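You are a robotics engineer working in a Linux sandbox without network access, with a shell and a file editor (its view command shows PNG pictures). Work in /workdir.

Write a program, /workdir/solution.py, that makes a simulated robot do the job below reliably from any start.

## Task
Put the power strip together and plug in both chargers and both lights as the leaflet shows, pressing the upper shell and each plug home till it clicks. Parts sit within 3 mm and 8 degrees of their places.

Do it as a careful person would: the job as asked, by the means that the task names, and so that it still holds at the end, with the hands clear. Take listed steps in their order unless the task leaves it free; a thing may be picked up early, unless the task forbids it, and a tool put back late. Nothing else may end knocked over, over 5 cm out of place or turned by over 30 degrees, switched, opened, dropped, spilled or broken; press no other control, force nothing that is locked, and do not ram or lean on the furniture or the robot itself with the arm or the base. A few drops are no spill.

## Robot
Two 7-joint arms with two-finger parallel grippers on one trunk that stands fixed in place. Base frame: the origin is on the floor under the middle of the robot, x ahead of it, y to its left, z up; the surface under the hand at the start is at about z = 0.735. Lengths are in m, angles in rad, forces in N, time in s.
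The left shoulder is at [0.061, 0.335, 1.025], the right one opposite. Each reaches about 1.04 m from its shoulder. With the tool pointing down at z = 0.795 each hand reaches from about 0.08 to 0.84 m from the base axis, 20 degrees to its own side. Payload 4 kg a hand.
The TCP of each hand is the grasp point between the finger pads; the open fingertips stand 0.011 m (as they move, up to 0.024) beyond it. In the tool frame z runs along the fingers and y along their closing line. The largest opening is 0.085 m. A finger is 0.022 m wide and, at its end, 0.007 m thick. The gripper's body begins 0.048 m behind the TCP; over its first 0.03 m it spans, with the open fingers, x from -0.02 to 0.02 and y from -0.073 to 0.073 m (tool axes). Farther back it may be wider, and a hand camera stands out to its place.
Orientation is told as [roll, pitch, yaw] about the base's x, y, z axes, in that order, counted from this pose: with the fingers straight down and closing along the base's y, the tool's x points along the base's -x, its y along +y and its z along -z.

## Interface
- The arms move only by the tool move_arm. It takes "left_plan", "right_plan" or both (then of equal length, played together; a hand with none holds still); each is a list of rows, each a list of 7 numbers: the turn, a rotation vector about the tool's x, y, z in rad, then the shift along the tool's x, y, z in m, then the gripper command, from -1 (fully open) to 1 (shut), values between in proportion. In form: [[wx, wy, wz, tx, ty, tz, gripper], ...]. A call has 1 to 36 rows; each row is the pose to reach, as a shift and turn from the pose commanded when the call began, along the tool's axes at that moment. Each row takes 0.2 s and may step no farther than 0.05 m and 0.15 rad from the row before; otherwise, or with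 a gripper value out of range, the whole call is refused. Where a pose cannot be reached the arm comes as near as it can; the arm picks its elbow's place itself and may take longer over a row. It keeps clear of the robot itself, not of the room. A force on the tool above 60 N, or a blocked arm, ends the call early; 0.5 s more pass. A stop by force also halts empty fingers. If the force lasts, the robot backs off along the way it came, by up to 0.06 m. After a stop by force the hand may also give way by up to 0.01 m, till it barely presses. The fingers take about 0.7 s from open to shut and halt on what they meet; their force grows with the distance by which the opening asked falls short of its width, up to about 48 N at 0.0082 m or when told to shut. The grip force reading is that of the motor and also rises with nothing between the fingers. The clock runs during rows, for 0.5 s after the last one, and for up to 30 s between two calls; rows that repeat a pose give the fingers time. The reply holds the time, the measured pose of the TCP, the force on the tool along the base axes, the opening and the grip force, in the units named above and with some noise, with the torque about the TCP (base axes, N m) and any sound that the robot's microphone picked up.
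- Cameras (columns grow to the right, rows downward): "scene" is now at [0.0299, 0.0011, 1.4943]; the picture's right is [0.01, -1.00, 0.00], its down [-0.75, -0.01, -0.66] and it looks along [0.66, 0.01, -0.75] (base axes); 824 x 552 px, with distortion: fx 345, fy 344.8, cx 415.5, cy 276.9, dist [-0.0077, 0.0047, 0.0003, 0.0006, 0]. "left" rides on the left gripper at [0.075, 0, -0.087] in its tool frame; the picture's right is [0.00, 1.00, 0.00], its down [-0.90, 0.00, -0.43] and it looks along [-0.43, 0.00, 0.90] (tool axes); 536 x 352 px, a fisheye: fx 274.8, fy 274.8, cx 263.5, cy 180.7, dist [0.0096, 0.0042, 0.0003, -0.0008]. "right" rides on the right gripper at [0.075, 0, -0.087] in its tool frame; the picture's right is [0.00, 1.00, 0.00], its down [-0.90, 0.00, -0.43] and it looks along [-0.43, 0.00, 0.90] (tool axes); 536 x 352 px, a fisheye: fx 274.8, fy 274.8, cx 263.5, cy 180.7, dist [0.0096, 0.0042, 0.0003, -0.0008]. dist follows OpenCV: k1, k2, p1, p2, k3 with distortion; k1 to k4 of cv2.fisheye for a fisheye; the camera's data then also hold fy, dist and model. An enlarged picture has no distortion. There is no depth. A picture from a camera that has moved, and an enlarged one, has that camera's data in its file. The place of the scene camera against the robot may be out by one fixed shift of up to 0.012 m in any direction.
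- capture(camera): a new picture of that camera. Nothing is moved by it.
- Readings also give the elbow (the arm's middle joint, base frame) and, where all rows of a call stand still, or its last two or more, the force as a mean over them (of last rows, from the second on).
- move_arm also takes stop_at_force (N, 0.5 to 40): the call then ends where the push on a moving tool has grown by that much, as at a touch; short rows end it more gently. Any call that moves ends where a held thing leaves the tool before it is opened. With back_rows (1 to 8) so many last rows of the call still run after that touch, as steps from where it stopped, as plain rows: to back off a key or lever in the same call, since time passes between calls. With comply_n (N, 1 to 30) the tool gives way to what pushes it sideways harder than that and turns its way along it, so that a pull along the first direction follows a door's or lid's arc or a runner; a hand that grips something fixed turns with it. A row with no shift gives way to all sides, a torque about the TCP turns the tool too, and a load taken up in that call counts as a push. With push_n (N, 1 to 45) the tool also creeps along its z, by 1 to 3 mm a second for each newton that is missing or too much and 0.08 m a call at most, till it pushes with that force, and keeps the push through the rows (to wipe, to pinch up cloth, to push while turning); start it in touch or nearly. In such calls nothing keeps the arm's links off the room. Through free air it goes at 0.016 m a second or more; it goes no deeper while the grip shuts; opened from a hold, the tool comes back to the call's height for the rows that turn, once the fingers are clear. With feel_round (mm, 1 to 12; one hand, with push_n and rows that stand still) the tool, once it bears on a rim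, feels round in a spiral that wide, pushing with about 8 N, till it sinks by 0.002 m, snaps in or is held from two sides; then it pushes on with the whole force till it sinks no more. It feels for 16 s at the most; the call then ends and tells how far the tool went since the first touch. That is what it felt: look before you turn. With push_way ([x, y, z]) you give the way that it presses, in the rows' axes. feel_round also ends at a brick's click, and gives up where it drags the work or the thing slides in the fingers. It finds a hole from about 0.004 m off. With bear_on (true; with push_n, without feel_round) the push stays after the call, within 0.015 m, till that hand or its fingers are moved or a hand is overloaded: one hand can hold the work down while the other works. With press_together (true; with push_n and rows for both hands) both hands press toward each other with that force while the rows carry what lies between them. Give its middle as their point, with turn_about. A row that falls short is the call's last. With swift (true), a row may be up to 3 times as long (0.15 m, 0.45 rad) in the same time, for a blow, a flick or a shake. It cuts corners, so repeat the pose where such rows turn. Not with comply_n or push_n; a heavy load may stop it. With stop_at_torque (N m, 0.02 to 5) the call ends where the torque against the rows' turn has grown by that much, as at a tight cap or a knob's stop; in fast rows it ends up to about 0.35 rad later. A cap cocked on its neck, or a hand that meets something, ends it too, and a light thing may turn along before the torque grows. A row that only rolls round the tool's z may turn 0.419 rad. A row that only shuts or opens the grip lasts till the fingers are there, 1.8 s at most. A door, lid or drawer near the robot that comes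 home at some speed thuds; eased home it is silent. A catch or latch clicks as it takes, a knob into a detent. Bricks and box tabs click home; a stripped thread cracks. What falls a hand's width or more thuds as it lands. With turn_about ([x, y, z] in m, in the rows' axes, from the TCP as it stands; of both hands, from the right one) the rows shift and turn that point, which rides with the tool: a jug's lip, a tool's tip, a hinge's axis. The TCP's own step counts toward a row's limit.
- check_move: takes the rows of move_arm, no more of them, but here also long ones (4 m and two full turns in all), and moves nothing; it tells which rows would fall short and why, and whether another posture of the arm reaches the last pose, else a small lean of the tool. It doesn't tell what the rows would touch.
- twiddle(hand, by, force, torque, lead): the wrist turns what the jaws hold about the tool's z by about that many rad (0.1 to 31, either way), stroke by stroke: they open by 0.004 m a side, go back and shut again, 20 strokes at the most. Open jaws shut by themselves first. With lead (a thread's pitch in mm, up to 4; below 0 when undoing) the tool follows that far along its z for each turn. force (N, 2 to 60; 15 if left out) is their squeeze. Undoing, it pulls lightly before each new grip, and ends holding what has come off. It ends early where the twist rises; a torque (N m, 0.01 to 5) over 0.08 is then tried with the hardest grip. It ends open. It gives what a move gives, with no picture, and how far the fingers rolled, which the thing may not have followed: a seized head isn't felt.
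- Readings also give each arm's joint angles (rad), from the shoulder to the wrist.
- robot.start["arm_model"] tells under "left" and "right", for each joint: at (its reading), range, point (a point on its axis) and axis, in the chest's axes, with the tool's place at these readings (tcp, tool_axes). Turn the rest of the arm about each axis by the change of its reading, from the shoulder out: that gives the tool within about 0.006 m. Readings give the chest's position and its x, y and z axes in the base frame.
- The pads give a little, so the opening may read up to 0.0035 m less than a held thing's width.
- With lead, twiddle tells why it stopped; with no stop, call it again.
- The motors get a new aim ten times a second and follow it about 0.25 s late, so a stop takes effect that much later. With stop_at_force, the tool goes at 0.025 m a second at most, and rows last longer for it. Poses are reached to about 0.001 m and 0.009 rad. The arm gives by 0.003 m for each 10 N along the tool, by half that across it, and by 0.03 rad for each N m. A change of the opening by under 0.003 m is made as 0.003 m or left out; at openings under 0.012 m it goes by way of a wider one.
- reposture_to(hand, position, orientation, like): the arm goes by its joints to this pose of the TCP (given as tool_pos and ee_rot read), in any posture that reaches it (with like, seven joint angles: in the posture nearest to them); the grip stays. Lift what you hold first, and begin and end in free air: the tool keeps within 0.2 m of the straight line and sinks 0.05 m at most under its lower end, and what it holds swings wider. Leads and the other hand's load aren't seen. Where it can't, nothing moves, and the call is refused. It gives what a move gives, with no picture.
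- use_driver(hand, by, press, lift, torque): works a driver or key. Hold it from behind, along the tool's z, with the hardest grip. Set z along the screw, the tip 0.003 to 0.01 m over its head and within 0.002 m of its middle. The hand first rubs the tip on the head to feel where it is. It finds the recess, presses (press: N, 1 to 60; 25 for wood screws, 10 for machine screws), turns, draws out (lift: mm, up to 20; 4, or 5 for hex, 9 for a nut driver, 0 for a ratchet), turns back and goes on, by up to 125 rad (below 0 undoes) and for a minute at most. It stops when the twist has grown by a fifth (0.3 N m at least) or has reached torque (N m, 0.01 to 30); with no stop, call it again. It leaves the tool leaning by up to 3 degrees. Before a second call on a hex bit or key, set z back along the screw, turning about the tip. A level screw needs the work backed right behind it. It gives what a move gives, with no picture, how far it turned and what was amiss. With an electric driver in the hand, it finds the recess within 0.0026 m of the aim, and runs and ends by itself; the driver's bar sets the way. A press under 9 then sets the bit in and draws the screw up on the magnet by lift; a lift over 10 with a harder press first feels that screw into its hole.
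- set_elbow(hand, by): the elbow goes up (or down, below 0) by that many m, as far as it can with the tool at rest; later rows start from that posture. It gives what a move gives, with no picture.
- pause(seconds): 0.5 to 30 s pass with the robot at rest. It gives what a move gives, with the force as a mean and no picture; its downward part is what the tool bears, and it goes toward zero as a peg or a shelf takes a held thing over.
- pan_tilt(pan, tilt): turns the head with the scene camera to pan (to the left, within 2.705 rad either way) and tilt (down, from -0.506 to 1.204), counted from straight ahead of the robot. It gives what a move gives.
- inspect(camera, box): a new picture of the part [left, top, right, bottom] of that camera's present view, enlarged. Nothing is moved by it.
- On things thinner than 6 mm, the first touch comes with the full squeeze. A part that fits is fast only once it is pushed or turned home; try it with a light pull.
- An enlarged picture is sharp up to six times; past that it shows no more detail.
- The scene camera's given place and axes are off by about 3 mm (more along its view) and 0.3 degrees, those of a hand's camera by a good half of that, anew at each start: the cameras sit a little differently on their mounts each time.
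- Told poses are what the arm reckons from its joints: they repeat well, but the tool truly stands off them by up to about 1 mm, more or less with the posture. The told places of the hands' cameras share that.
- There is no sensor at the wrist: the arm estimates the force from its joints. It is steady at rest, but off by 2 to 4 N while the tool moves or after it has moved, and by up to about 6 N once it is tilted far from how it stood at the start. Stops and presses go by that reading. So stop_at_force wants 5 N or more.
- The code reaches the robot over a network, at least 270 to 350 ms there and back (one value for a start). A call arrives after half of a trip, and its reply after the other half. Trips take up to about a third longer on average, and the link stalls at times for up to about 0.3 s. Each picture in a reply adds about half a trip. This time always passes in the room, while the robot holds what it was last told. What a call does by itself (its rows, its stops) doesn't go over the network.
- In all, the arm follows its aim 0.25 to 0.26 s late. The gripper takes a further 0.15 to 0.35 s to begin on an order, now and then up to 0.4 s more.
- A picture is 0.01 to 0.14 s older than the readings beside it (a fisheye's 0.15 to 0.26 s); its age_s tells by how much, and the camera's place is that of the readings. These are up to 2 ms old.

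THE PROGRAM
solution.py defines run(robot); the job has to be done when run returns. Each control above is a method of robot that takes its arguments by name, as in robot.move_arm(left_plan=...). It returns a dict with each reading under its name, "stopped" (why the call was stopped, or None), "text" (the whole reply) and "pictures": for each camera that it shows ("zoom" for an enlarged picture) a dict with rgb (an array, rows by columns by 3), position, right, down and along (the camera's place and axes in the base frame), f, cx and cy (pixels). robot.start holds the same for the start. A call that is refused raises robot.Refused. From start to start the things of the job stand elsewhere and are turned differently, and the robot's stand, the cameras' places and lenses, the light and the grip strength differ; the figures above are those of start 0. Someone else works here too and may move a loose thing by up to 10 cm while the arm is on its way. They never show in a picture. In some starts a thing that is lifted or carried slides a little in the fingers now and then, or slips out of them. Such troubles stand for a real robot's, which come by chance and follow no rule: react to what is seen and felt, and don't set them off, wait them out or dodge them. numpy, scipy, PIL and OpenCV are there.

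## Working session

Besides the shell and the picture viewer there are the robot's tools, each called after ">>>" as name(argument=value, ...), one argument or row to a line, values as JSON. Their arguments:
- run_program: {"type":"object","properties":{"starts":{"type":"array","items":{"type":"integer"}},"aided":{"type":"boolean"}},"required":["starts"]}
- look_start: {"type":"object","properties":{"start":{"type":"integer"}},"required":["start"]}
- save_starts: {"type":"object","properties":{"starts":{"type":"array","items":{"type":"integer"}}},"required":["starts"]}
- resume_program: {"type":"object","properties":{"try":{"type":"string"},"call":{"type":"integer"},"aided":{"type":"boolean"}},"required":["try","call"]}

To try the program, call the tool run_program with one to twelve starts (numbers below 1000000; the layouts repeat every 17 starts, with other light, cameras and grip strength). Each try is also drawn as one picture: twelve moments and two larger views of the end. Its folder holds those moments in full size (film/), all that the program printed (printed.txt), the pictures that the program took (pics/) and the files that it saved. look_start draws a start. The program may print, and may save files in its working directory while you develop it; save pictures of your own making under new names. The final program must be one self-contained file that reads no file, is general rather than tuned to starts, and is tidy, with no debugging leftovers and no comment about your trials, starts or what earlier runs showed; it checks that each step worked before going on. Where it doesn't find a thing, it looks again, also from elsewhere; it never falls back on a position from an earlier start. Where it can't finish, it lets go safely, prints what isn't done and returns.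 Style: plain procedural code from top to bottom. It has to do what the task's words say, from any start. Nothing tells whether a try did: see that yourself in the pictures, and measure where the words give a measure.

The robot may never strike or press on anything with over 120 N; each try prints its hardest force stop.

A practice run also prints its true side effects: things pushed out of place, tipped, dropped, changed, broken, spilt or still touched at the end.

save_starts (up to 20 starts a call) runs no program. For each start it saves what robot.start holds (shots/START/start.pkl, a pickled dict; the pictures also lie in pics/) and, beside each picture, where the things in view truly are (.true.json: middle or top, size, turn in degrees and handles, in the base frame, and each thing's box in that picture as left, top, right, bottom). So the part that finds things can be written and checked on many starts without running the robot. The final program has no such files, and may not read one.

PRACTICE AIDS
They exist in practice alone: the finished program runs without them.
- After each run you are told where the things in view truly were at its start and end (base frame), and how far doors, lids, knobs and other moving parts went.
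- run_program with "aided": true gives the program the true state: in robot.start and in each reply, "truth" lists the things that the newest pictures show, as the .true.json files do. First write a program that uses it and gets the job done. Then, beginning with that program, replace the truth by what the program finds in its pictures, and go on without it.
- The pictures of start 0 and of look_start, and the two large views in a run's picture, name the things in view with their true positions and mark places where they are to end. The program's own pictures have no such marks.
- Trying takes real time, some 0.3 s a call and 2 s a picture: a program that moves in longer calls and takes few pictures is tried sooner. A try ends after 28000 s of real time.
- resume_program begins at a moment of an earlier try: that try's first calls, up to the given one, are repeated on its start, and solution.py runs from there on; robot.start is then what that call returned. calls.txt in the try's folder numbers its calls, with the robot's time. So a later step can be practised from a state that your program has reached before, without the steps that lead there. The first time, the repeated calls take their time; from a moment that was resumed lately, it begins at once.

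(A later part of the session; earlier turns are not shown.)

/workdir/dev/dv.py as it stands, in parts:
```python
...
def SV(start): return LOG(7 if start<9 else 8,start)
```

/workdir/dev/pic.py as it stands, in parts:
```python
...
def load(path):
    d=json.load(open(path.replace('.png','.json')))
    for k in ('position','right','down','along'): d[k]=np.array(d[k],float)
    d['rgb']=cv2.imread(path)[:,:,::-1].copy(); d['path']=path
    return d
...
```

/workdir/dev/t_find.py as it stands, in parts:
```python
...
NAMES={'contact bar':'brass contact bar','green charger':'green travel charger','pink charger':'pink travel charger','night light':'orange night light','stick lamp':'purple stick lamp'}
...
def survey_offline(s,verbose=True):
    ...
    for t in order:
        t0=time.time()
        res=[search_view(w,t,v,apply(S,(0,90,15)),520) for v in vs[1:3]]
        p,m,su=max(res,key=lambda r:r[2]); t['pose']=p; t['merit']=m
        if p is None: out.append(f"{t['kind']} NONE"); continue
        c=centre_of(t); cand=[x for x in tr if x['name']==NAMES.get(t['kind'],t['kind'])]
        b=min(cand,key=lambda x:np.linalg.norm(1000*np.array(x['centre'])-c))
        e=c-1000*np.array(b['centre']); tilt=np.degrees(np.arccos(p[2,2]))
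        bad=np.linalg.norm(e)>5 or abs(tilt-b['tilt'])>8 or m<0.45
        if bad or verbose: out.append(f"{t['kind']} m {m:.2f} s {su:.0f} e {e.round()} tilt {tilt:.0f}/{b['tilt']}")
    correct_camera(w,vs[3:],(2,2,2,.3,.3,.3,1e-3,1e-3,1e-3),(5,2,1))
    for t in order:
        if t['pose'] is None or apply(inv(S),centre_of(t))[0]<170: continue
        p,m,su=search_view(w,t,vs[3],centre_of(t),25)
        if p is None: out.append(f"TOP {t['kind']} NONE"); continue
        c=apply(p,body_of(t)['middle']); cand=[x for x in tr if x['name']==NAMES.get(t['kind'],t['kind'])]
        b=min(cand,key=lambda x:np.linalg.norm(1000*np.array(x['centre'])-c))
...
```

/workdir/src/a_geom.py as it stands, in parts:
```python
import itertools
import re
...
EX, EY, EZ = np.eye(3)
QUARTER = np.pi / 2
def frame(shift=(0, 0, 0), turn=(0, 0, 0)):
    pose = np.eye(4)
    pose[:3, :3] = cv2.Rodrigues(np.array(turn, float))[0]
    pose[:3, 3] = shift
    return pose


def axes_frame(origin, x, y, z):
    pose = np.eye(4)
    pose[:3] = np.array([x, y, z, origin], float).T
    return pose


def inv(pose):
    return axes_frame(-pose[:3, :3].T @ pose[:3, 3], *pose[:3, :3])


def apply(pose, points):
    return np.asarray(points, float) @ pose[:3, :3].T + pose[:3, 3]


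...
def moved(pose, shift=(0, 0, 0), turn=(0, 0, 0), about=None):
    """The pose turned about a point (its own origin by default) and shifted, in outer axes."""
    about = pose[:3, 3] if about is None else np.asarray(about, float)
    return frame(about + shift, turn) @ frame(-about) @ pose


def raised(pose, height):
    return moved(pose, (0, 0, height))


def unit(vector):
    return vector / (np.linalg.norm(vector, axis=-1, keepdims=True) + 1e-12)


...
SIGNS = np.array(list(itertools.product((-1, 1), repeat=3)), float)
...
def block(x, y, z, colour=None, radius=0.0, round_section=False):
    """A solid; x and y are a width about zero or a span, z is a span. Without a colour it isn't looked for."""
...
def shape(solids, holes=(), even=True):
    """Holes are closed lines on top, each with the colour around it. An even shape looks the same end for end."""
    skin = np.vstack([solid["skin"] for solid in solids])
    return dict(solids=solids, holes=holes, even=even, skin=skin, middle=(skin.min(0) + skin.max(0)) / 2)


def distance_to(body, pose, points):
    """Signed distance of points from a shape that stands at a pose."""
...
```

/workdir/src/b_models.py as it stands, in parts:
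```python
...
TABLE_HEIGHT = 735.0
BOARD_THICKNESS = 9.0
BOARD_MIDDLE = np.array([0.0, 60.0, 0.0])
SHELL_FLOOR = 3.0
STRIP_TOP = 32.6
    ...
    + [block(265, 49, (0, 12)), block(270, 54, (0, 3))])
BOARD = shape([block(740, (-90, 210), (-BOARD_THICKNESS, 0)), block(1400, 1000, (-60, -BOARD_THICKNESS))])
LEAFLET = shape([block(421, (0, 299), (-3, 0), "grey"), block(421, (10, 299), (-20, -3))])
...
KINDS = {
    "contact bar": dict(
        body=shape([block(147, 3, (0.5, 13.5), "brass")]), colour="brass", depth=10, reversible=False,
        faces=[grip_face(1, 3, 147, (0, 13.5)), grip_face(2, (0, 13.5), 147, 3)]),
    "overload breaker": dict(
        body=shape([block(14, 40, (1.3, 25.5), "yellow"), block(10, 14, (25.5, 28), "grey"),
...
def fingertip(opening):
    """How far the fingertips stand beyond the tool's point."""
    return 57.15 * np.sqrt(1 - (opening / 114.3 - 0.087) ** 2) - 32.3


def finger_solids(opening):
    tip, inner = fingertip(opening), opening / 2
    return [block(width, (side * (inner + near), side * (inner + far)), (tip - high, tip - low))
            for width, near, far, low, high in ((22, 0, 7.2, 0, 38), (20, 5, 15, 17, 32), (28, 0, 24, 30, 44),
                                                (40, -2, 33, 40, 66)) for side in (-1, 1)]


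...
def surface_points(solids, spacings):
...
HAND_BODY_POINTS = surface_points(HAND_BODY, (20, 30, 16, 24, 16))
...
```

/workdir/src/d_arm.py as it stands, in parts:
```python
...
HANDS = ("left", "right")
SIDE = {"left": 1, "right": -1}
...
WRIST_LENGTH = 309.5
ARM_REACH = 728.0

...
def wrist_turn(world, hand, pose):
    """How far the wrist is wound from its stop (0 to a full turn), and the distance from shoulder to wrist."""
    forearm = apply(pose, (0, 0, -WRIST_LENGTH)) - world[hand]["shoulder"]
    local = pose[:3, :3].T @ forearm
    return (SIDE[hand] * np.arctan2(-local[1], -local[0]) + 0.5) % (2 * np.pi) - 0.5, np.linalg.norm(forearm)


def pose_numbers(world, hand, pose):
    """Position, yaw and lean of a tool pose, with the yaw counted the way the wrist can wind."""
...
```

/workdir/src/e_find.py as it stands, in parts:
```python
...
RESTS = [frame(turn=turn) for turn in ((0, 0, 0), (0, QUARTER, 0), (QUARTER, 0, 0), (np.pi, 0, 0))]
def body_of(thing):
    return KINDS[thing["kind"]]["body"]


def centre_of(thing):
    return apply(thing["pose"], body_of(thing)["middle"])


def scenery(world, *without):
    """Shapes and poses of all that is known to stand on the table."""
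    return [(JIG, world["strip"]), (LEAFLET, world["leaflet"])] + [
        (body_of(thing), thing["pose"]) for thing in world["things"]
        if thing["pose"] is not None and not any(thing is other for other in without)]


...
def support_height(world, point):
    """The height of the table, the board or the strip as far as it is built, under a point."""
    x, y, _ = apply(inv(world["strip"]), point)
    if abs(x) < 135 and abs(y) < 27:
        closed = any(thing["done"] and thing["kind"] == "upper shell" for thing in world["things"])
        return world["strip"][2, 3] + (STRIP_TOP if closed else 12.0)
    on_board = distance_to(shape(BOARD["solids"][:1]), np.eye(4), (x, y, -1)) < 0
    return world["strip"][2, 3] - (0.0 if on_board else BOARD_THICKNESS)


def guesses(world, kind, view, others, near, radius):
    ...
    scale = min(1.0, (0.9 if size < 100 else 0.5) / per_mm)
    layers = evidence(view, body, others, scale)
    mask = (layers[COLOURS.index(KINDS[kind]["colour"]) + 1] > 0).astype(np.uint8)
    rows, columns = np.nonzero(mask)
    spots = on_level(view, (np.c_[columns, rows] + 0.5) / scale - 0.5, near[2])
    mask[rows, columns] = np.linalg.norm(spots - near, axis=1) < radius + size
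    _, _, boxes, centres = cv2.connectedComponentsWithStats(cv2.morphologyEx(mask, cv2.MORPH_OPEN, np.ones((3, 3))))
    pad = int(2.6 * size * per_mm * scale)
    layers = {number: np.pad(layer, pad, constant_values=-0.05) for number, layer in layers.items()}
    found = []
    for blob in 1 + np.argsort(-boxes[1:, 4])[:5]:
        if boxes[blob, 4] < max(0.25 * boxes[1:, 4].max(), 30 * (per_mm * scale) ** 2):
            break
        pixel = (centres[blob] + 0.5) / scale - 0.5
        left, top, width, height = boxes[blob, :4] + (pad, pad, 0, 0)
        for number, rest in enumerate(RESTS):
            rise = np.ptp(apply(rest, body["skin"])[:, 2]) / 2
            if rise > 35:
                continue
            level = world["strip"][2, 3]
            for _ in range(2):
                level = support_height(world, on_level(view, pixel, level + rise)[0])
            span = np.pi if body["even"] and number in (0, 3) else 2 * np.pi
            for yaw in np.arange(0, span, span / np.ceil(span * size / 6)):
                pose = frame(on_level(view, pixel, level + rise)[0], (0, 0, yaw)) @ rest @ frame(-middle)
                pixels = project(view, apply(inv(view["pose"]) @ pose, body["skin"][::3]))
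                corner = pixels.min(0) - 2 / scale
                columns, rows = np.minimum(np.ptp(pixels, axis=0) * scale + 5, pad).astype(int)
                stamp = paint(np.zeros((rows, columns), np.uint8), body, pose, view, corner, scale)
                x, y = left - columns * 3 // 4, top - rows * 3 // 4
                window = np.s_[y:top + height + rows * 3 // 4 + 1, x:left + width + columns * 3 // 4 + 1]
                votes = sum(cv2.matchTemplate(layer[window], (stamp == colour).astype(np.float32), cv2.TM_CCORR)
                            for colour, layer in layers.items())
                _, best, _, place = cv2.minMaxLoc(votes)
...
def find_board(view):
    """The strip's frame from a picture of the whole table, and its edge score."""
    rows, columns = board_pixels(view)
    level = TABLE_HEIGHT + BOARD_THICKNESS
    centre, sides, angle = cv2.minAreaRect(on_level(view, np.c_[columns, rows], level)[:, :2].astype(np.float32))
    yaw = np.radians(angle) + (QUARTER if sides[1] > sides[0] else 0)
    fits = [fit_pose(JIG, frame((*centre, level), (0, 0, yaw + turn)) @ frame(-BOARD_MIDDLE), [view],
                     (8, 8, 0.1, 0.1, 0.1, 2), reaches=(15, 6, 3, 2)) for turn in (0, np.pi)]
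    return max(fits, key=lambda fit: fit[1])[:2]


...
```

View /tmp/a.png

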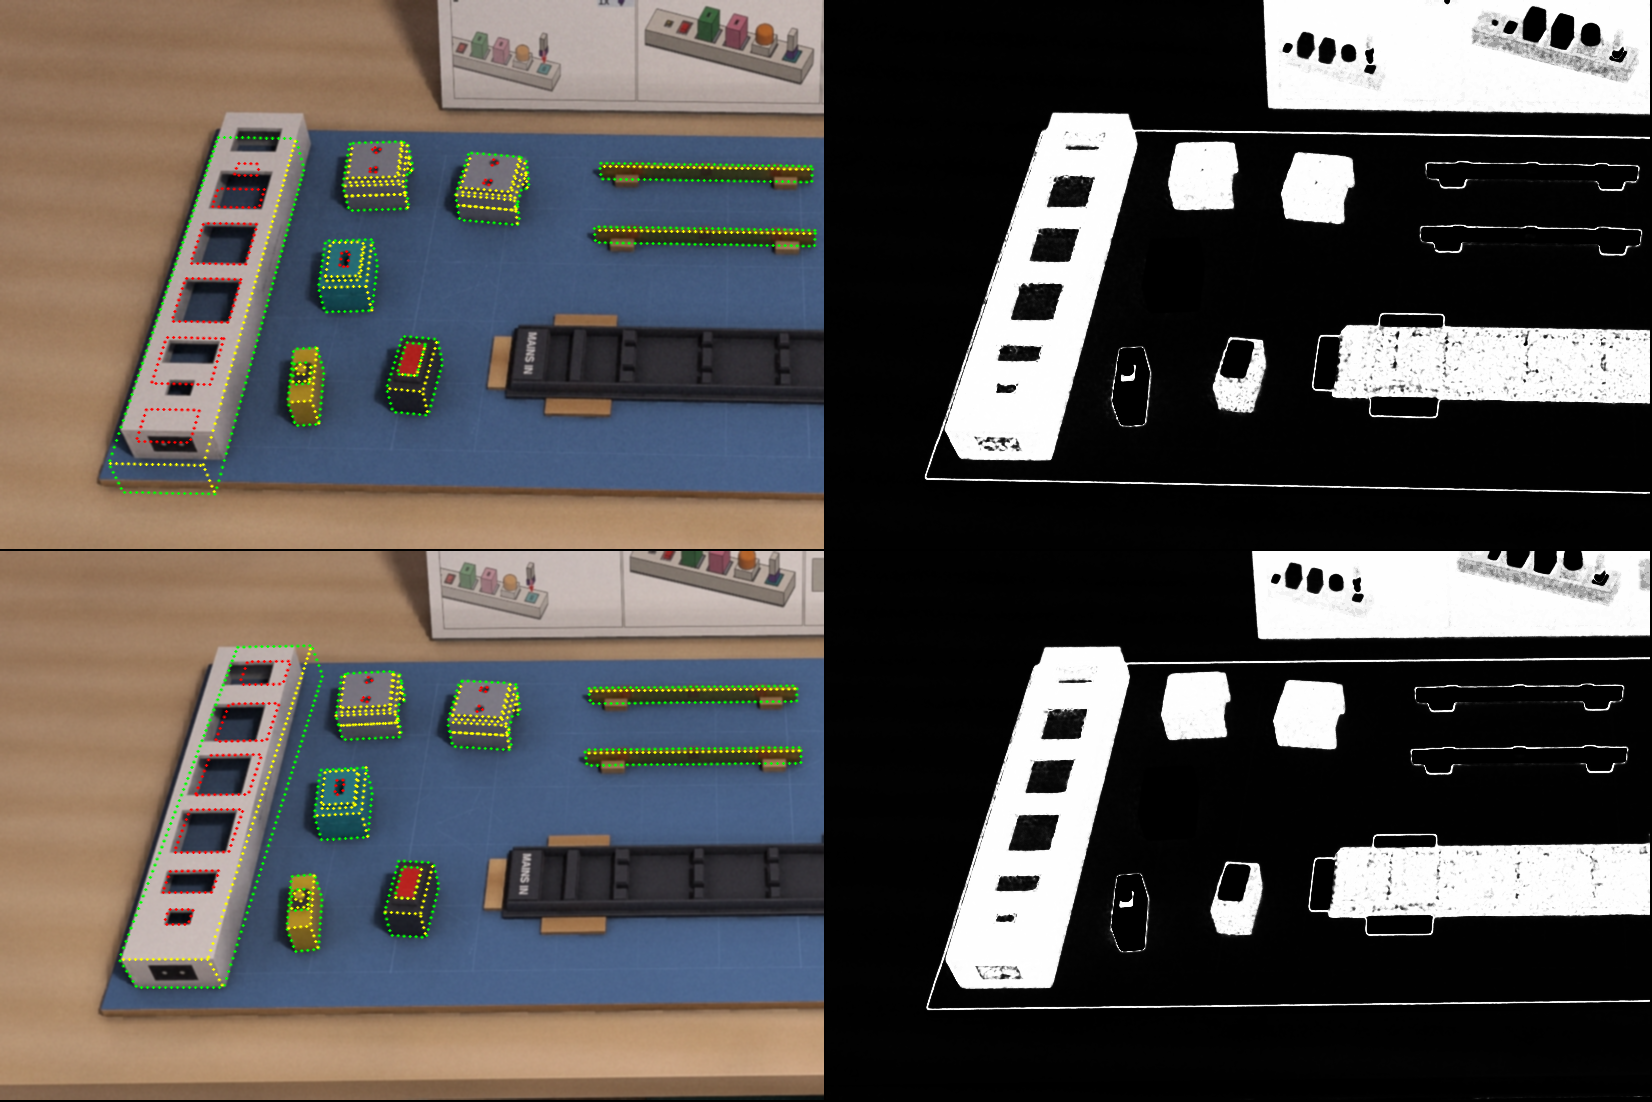

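```bash
cd /workdir && sed -i 's/body\["skin"\]\[::3\]))/body["skin"]))/; s/constant_values=-0.05/constant_values=-0.1/' src/e_find.py && sed -i 's/np.linalg.norm(e)>5 or/np.linalg.norm(e)>6.9 or/' dev/t_find.py && (python3 dev/t_find.py q 0 1 2 3 4 5 6 7 8 & python3 dev/t_find.py q 9 10 11 12 13 14 15 16; wait)
```

```text
9 cam 0.54 night light m 0.83 s 52 e [ 8. -2. -8.] tilt 89/90
10 cam 0.56 night light m 0.95 s 62 e [ 8. -4. -8.] tilt 98/99 | TOP night light m 0.90 s 53 e [ 3. -2. -5.] tilt 98/99
11 cam 0.55 
12 cam 0.5 
13 cam 0.52 contact bar m 0.58 s 44 e [ -1. -29.   1.] tilt 4/0 | contact bar m 0.59 s 45 e [ -1. -29.   1.] tilt 4/0
14 cam 0.54 pink charger m 0.74 s 28 e [17.  8. -8.] tilt 83/101 | contact bar m 0.60 s 44 e [ -2. -29.   2.] tilt 4/0 | TOP pink charger m 0.80 s 30 e [ 6. -0. -7.] tilt 94/101 | TOP socket insert m 0.52 s 8 e [ 8. -2.  6.] tilt 95/0
15 cam 0.55 TOP night light m 0.48 s 11 e [-4.  1.  1.] tilt 91/90
16 cam 0.56 overload breaker m 0.42 s 17 e [ 3.  1. -1.] tilt 0/0 | TOP pink charger m 0.64 s 16 e [-5.  2.  6.] tilt 89/90
0 cam 0.54 overload breaker m 0.44 s 19 e [ 3.  2. -1.] tilt 0/0 | pink charger m 0.89 s 52 e [ 6. -3. -7.] tilt 77/76 | TOP pink charger m 0.87 s 50 e [ 4. -2. -7.] tilt 80/76
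1 cam 0.54 TOP green charger m 0.72 s 19 e [  2. -11.  -0.] tilt 93/90
2 cam 0.55 TOP green charger m 0.41 s 3 e [-4. -0. -2.] tilt 91/90
3 cam 0.53 TOP socket insert m 0.66 s 80 e [-2.  0.  3.] tilt 5/15
4 cam 0.55 TOP green charger m 0.78 s 40 e [ 3. -2. -4.] tilt 81/78 | TOP pink charger m 0.75 s 23 e [ 5. -1. -6.] tilt 96/99
5 cam 0.5 
6 cam 0.54 pink charger m 0.55 s 11 e [-2. -9. -3.] tilt 94/75 | TOP pink charger m 0.90 s 34 e [ 6.  2. -3.] tilt 84/75 | TOP socket insert m 0.10 s 0 e [  1. -15.   6.] tilt 90/0
7 cam 0.54 socket insert m 0.87 s 178 e [ 6. -2. -5.] tilt 15/15 | TOP night light m 0.54 s 18 e [-1.  0.  1.] tilt 90/90 | TOP socket insert m 0.87 s 176 e [ 3. -2. -3.] tilt 14/15
8 cam 0.56 
```

```bash
cd /workdir && python3 - <<'E'
s=open('src/b_models.py').read()
s=s.replace('''BOARD = shape([block(740, (-90, 210), (-BOARD_THICKNESS, 0)), block(1400, 1000, (-60, -BOARD_THICKNESS))])''','''BOARD = shape([block(740, (-90, 210), (-BOARD_THICKNESS, 0))])''').replace('BOARD_MIDDLE = np.array([0.0, 60.0, 0.0])\n','')
s=s.replace('''def finger_solids(opening):
    tip, inner = fingertip(opening), opening / 2
    return [block(width, (side * (inner + near), side * (inner + far)), (tip - high, tip - low))''','''def finger_solids(opening, spread=0.0):
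    """Pads and links, with the room that they sweep when each opens by so much more."""
    tip, inner = fingertip(opening), opening / 2
    return [block(width, (side * (inner + near), side * (inner + far + spread)), (tip - high, tip - low))''')
open('src/b_models.py','w').write(s)
s=open('src/e_find.py').read()
s=s.replace('distance_to(shape(BOARD["solids"][:1]), np.eye(4), (x, y, -1))','distance_to(BOARD, np.eye(4), (x, y, -1))').replace('frame(-BOARD_MIDDLE)','frame(-BOARD["middle"] * (1, 1, 0))')
open('src/e_find.py','w').write(s)
E
cat > src/f_plan.py <<'E'


# ---------------------------------------------------------------------------
# Room for the hand: height maps of what stands on the table, one cell to the millimetre.
# ---------------------------------------------------------------------------

MAP_CORNER = np.array([200.0, -850.0])
MAP_SIZE = np.array([950, 1700])
# Grades of clearance, each as a distance aside and a distance above.
CLEARANCES = ((1, 0.7), (2, 1.5), (4, 2.5), (8, 3.5))


def height_map(world, *without):
    heights = np.full(MAP_SIZE, TABLE_HEIGHT, np.float32)
    for body, pose in [(BOARD, world["strip"])] + scenery(world, *without):
        back = inv(pose)
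        ray = np.where(np.abs(back[:3, 2]) < 1e-9, 1e-9, back[:3, 2])
        for solid in body["solids"]:
            corners = apply(pose, solid["middle"] + SIGNS * solid["half"])[:, :2] - MAP_CORNER
            low, high = np.clip([corners.min(0), corners.max(0) + 1], 0, MAP_SIZE).astype(int)
            cells = np.mgrid[low[0]:high[0], low[1]:high[1], 0:1][..., 0].transpose(1, 2, 0) + (*MAP_CORNER, 0)
            starts = apply(back, cells) - solid["middle"]
            a, b = (-solid["half"] - starts) / ray, (solid["half"] - starts) / ray
            enter, leave = np.minimum(a, b).max(-1), np.maximum(a, b).min(-1)
            window = heights[low[0]:high[0], low[1]:high[1]]
            window[:] = np.where(enter < leave, np.maximum(window, leave), window)
    return heights


def widened(heights, aside, above=0.0):
    return cv2.dilate(heights, cv2.getStructuringElement(cv2.MORPH_ELLIPSE, (2 * aside + 1,) * 2)) + above


def graded_maps(world, *without):
    heights = height_map(world, *without)
    return [widened(heights, *grade) for grade in CLEARANCES]


def headroom(heights, points):
    """The least height of points (along the last but one axis) over a map."""
    cells = np.clip(np.rint(points[..., :2] - MAP_CORNER).astype(int), 0, MAP_SIZE - 1)
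    return (points[..., 2] - heights[cells[..., 0], cells[..., 1]]).min(-1)


@functools.lru_cache(None)
def hand_points(opening, spread):
    fingers = surface_points(finger_solids(opening, spread), (2.8, 2.8, 5, 5, 7, 7, 9, 9))
    return np.vstack([fingers, HAND_BODY_POINTS])


def underside(points):
    """The lowest of the points over each patch of floor, leaving out those too high to meet anything."""
    points = points[np.argsort(points[:, 2])]
    points = points[(points[:, 2] < points[0, 2] + 85) | (np.abs(points[:, :2]).max(1) > 60)]
    return points[np.unique(np.rint(points[:, :2] / 2.5) @ (1, 1000), return_index=True)[1]]


def clearance_grades(maps, turn, positions, opening, spread):
    """For a turn of the tool and each of its positions, how many grades of clearance the hand keeps."""
    points, grades = underside(hand_points(opening, spread) @ turn.T), np.zeros(len(positions), int)
    for grade, heights in enumerate(maps):
        alive = np.nonzero(grades == grade)[0]
        grades[alive] += headroom(heights, positions[alive, None] + points) > 0
    return grades


# ---------------------------------------------------------------------------
# Choosing how to grip a part so that the same grip can also put it where it is to go.
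# ---------------------------------------------------------------------------

LOOK_RISE = 45.0
MOST_LEAN = np.radians(62)
UPPER_ARM, FOREARM = 420.8, 314.4


def strain(world, hand, turn, positions):
    """What it costs the arm to hold the tool at these positions or a little over them; infinite if it can't."""
    wrists = positions - WRIST_LENGTH * turn[:, 2] - world[hand]["shoulder"]
    span = np.maximum(np.linalg.norm(wrists, axis=1), np.linalg.norm(wrists + LOOK_RISE * EZ, axis=1))
    along = unit(wrists)
    at_wrist = np.arccos(np.clip((span ** 2 + FOREARM ** 2 - UPPER_ARM ** 2) / (2 * span * FOREARM), -1, 1))
    forearms = np.cos(at_wrist)[:, None] * along - np.sin(at_wrist)[:, None] * unit(EZ - along[:, 2:] * along)
    bend = np.arccos(np.clip(forearms @ turn[:, 2], -1, 1))
    wound = wrist_turn(world, hand, axes_frame(positions.mean(0), *turn.T))[0]
    lean = np.arccos(np.clip(-turn[2, 2], -1, 1))
    cost = (np.maximum(span - 700, 0) / 20) ** 2 + (lean / 0.8) ** 2 + 4 * np.maximum(0.45 - bend, 0)
    cost += 0.1 * abs(wound - 1.5) + 3 * max(0.4 - wound, wound - 5.0, 0)
    return np.where((span < ARM_REACH) & (bend < 1.95) & (0.05 < wound < 5.5), cost, np.inf)


@functools.lru_cache(None)
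def grips_of(kind):
    """Ways to hold a kind of part, in its frame: the tool's turn, its positions, and how well each holds."""
    body, grips = KINDS[kind]["body"], []
    for face in KINDS[kind]["faces"]:
        axis, low, high = face["axis"], face["low"], face["high"]
        across, first, second = np.eye(3)[[axis, (axis + 1) % 3, (axis + 2) % 3]]
        width, sizes, middle = (high - low)[axis], (high - low) * (1 - across), (high + low) / 2
        share = (np.arange(24) + 0.5) / 24 - 0.5
        counts = np.maximum(sizes / 1.2, 1).astype(int)
        patch = np.stack(np.meshgrid(*[((np.arange(n) + 0.5) / n - 0.5) * s for n, s in zip(counts, sizes)]), -1)
        patch = middle + patch.reshape(-1, 3)
        spots = [np.linspace(-0.55, 0.55, 13) * size if size < 100 else np.linspace(-48, 48, 9) for size in sizes]
        tips = middle + np.unique(np.stack(np.meshgrid(*spots), -1).reshape(-1, 3), axis=0)
        for angle in np.radians(np.arange(0, 360, 5)):
            along = np.cos(angle) * first + np.sin(angle) * second
            aside = np.cross(across, along)
            depth = (tips @ along)[:, None] - patch @ along
            touch = (np.abs((tips @ aside)[:, None] - patch @ aside) < 11) & (depth > 0) & (depth < 37)
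            area = touch.mean(1) * np.prod(sizes + across)
            off = touch @ patch / np.maximum(touch.sum(1), 1)[:, None] - body["middle"]
            worth = 1.5 * np.log(np.clip(area, 1, 400) / 100) - np.linalg.norm(off * (1, 1, 0.3), axis=1) / 15
            positions = tips - fingertip(width) * along
            links = surface_points(finger_solids(width + 1.0), (5.5, 5.5, 9, 9, 9, 9, 9, 9))
            links = np.vstack([links, surface_points([block(40, width + 20, (-60, -34))], [6])])
            turn = np.array([aside, across, along]).T
            free = area > 45
            free[free] = distance_to(body, np.eye(4), positions[free, None] + links @ turn.T).min(1) > -2.2 * (
                kind != "night light" and axis != 2)
            if free.any():
                grips += [dict(turn=turn * (flip, flip, 1), positions=positions[free], worth=worth[free], width=width)
                          for flip in (1, -1)]
    return grips


def release_spread(width):
    """How far each finger opens to let go; the jaws can't stand at under 12 mm."""
    return max(3.0, (13 - width) / 2)


def plans_for(world, kind, pose, targets, maps, seated):
    """Ways to take a part at a pose and put it at one of the targets, the best first."""
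    plans = []
    drop = KINDS[kind].get("drop", 0.0) * seated
    for grip in grips_of(kind):
        turn, positions = pose[:3, :3] @ grip["turn"], apply(pose, grip["positions"])
        if -turn[2, 2] < np.cos(MOST_LEAN) or abs(turn[2, 1]) > 0.36:
            continue
        costs, picking = {hand: strain(world, hand, turn, positions) for hand in HANDS}, None
        for target in targets:
            end_turn, ends = target[:3, :3] @ grip["turn"], apply(raised(target, drop), grip["positions"])
            if -end_turn[2, 2] < np.cos(MOST_LEAN) or abs(end_turn[2, 1]) > 0.1:
                continue
            totals = {hand: costs[hand] + strain(world, hand, end_turn, ends) for hand in HANDS}
            if np.isinf(list(totals.values())).all():
                continue
            if picking is None:
                picking = np.array([GRADE_WORTH[clearance_grades(maps, turn, positions, grip["width"], spread)] + bonus
                                    for spread, bonus in PICK_SPREADS])
            placing = clearance_grades(maps, end_turn, ends, grip["width"], release_spread(grip["width"]))
            for hand in HANDS:
                worth = grip["worth"] + picking.max(0) + 0.6 * GRADE_WORTH[placing] - totals[hand]
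                best = worth.argmax()
                if np.isfinite(worth[best]):
                    grasp = axes_frame(grip["positions"][best], *grip["turn"].T)
                    winding = [wrist_turn(world, hand, place @ grasp)[0] for place in (pose, target)]
                    spread = max(PICK_SPREADS[picking[:, best].argmax()][0], release_spread(grip["width"]))
                    plans.append(dict(hand=hand, grasp=grasp, width=grip["width"], target=target, seated=seated,
                                      opening=grip["width"] + 2 * spread,
                                      worth=worth[best] - 0.2 * np.ptp(winding)))
    return sorted(plans, key=lambda plan: -plan["worth"])


GRADE_WORTH = np.array([-np.inf, -3.5, -1.5, -0.4, 0.0])
PICK_SPREADS = ((7.0, 0.0), (3.5, -1.2))


def goals_of(world, thing):
    goal = world["strip"] @ frame(thing["goal"])
    return [goal, goal @ frame(turn=(0, 0, np.pi))] if KINDS[thing["kind"]]["reversible"] else [goal]


def free_spots(world, thing, maps):
    """Places on the board with the most room around them, near the robot and the part rather than far."""
    level = world["strip"][2, 3]
    room = cv2.distanceTransform((np.abs(maps[0] - level - CLEARANCES[0][1]) < 0.5).astype(np.uint8), cv2.DIST_L2, 5)
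    open_air = cv2.distanceTransform((maps[0] < level + 6).astype(np.uint8), cv2.DIST_L2, 5)
    cells = np.argwhere(room[::10, ::10] > 34) * 10
    spots = np.c_[cells + MAP_CORNER, np.full(len(cells), level)]
    worth = np.minimum(open_air[tuple(cells.T)], 75) - 0.15 * spots[:, 0] - 0.05 * np.linalg.norm(
        spots - centre_of(thing), axis=1)
    chosen = []
    for spot in spots[np.argsort(-worth)]:
        if all(np.linalg.norm(spot - other) > 70 for other in chosen):
            chosen.append(spot)
    return chosen[:4]


def staging_plans(world, thing, maps):
    """Ways to move a part to a free spot from which it can be put in its place, the best first."""
    kind, body = thing["kind"], body_of(thing)
    sides = [rest for rest in RESTS + [frame(turn=(0, -QUARTER, 0)), frame(turn=(-QUARTER, 0, 0))]
             if steady(body, rest)]
    sides.sort(key=lambda rest: -rest[2, :3] @ thing["pose"][2, :3])
    for rest in sides[:5]:
        rise = np.ptp(apply(rest, body["skin"])[:, 2]) / 2
        for spot in free_spots(world, thing, maps):
            plans = []
            for yaw in np.arange(8) * np.pi / 4:
                stage = frame(spot + rise * EZ, (0, 0, yaw)) @ rest @ frame(-body["middle"])
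                if headroom(maps[-1], apply(stage, surface_points(body["solids"], [5] * 9))) < -CLEARANCES[-1][1] - 1:
                    continue
                onward = plans_for(world, kind, stage, goals_of(world, thing), maps, True)
                for plan in plans_for(world, kind, thing["pose"], [stage], maps, False)[:3] if onward else []:
                    plans.append(dict(plan, worth=plan["worth"] + onward[0]["worth"]))
            if plans:
                return sorted(plans, key=lambda plan: -plan["worth"])
    return []


def steady(body, rest):
    """Whether a shape can stand in an attitude: low enough, and on a base that isn't narrow."""
    points = apply(rest, body["skin"])
    base = points[points[:, 2] < points[:, 2].min() + 1.5]
    return np.ptp(base[:, :2], axis=0).min() > 0.3 * np.ptp(points[:, 2])
E
sed -i 's/^import itertools/import functools\nimport itertools/' src/a_geom.py
sed -i 's/colour="brass", depth=10, reversible=False,/colour="brass", depth=10, drop=3.0, reversible=False,/' src/b_models.py
sed -i 's/^ARM_REACH = 728.0/ARM_REACH = 731.0/' src/d_arm.py
cat > dev/t_plan.py <<'E'
exec(open('/workdir/dev/t_find.py').read().split("if __name__")[0])
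def world_of(s):
    f=f'/tmp/world{s}.pkl'
    if not os.path.exists(f):
        w,vs=survey_offline(s,False); tr=SV(s)[0]['truth']
        for t in w['things']:
            c=centre_of(t); cand=[x for x in tr if x['name']==NAMES.get(t['kind'],t['kind'])]
            b=min(cand,key=lambda x:np.linalg.norm(1000*np.array(x['centre'])-c))
            if b['tilt']==0:
                t['pose']=frame((0,0,0),(0,0,np.radians(b['yaw'])))
            t['pose']=moved(t['pose'],1000*np.array(b['centre'])-centre_of(t))
        pickle.dump(w,open(f,'wb'))
    w=pickle.load(open(f,'rb'))
    for h in HANDS: w[h]=dict(shoulder=np.array([59.,335*SIDE[h],1025]))
    return w
def show(w,p,pose):
    def one(T):
        n=pose_numbers(w,p['hand'],T); return f"yaw {np.degrees(n[3]):.0f} lean {np.degrees(np.linalg.norm(n[4:])):.0f}{'H' if T[2,0]>0.05 else 'L' if T[2,0]<-0.05 else ''} r{wrist_turn(w,p['hand'],T)[1]:.0f}"
    return f"{p['hand'][0]} worth {p['worth']:.1f} w{p['width']:.0f}/{p['opening']:.0f} tip {apply(p['grasp'],(0,0,fingertip(p['width']))).round()} pick {one(pose@p['grasp'])} place {one(p['target']@p['grasp'])}"
if __name__=='__main__':
  for s in map(int,sys.argv[2:]):
    w=world_of(s); ts=w['things']
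    for kind in ('contact bar','socket insert'):
        g=[t for t in ts if t['kind']==kind]; ps=sorted([t['pose'] for t in g],key=lambda p:(-p[0,3] if kind[0]=='c' else -p[1,3]))
        for t,p in zip(g,ps): t['pose']=p
    for i,t in enumerate(ts):
        if sys.argv[1]=='v' or i in (7,9,10,11):
            t0=time.time(); maps=graded_maps(w,t)
            P=plans_for(w,t['kind'],t['pose'],goals_of(w,t),maps,True)
            if P: print(s,t['kind'],show(w,P[0],t['pose']),f'{time.time()-t0:.1f}s')
            else:
                P=staging_plans(w,t,maps)
                print(s,t['kind'],'STAGE '+show(w,P[0],t['pose'])+f" at {P[0]['target'][:2,3].round()}" if P else 'NONE !!!!!!',f'{time.time()-t0:.1f}s')
        t['pose']=goals_of(w,t)[0]; t['done']=True
E
python3 dev/t_plan.py v 0 1
```

```text
0 cam 0.54 overload breaker m 0.44 s 19 e [ 3.  2. -1.] tilt 0/0 | pink charger m 0.89 s 52 e [ 6. -3. -7.] tilt 77/76 | TOP pink charger m 0.87 s 50 e [ 4. -2. -7.] tilt 80/76
0 contact bar NONE !!!!!! 1.6s
0 contact bar l worth -2.1 w3/17 tip [ 0.  0. 10.] pick yaw 90 lean 15H r702 place yaw 90 lean 15H r608 0.6s
0 overload breaker l worth 1.0 w14/28 tip [ 0.  0. 12.] pick yaw 186 lean 0 r533 place yaw 180 lean 0 r605 5.3s
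0 rocker module l worth 1.2 w40/54 tip [ 0.  0. 12.] pick yaw 85 lean 0 r557 place yaw 90 lean 0 r616 6.4s
0 charging module l worth 1.1 w40/54 tip [ 0.  0. 14.] pick yaw 94 lean 5H r616 place yaw 90 lean 5H r698 3.8s
0 socket insert l worth 0.8 w40/54 tip [ 0.  0. 14.] pick yaw 93 lean 5H r706 place yaw 90 lean 5H r622 8.3s
0 socket insert l worth 0.2 w40/54 tip [ 0.  0. 14.] pick yaw 84 lean 5H r714 place yaw 90 lean 5H r645 1.4s
0 socket insert r worth 1.3 w40/54 tip [ 0.  0. 12.] pick yaw -82 lean 0 r565 place yaw -90 lean 0 r615 1.8s
0 upper shell l worth 1.2 w54/68 tip [ 0.  0. 12.] pick yaw 180 lean 0 r614 place yaw 90 lean 0 r653 1.2s
0 green charger r worth -3.5 w36/50 tip [-6.  0. 14.] pick yaw -174 lean 45H r393 place yaw -270 lean 45L r564 6.2s
0 pink charger r worth -0.3 w36/50 tip [ 0.  0. 17.] pick yaw -66 lean 37L r623 place yaw -90 lean 40H r560 6.6s
0 night light r worth -3.0 w36/50 tip [ 2.  0. 10.] pick yaw -263 lean 50L r640 place yaw -90 lean 40H r554 5.3s
0 stick lamp r worth 0.9 w10/24 tip [ 0. -2. 23.] pick yaw -180 lean 5H r692 place yaw -180 lean 5H r573 6.0s
1 cam 0.54 TOP green charger m 0.72 s 19 e [  2. -11.  -0.] tilt 93/90
1 contact bar l worth -4.0 w3/17 tip [ 0.  0. 10.] pick yaw 90 lean 15H r724 place yaw 90 lean 15H r576 0.3s
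1 contact bar l worth -1.0 w3/17 tip [0. 0. 8.] pick yaw 90 lean 0 r683 place yaw 90 lean 0 r583 0.6s
1 overload breaker l worth 1.1 w14/28 tip [ 0.  0. 12.] pick yaw 186 lean 0 r528 place yaw 180 lean 0 r563 1.3s
1 rocker module l worth 1.3 w40/54 tip [ 0.  0. 12.] pick yaw 85 lean 0 r535 place yaw 90 lean 0 r567 1.3s
1 charging module l worth 1.2 w40/54 tip [ 0.  0. 12.] pick yaw 94 lean 0 r616 place yaw 90 lean 0 r632 1.2s
1 socket insert l worth 1.0 w40/54 tip [ 0.  0. 12.] pick yaw 93 lean 0 r705 place yaw 90 lean 0 r577 1.2s
1 socket insert l worth 1.3 w40/54 tip [ 0.  0. 12.] pick yaw 84 lean 0 r695 place yaw 90 lean 0 r592 1.4s
1 socket insert r worth 1.2 w40/54 tip [ 0.  0. 12.] pick yaw -62 lean 0 r576 place yaw -90 lean 0 r693 1.8s
1 upper shell l worth 1.3 w54/68 tip [ 0.  0. 12.] pick yaw 180 lean 0 r628 place yaw 90 lean 0 r588 0.4s
1 green charger STAGE r worth -0.6 w40/54 tip [ 8.  0. 20.] pick yaw -84 lean 1 r721 place yaw -90 lean 0 r517 at [ 572. -190.] 6.2s
1 pink charger STAGE r worth -0.1 w40/54 tip [ 5.  0. 20.] pick yaw -102 lean 12H r695 place yaw -45 lean 10H r561 at [ 551. -199.] 8.3s
1 night light r worth -8.6 w36/43 tip [-11.   0.   7.] pick yaw -126 lean 59H r587 place yaw -270 lean 30L r602 0.3s
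1 stick lamp l worth 0.9 w10/24 tip [ 0.  1. 23.] pick yaw 0 lean 15L r694 place yaw 0 lean 15L r564 1.8s
```

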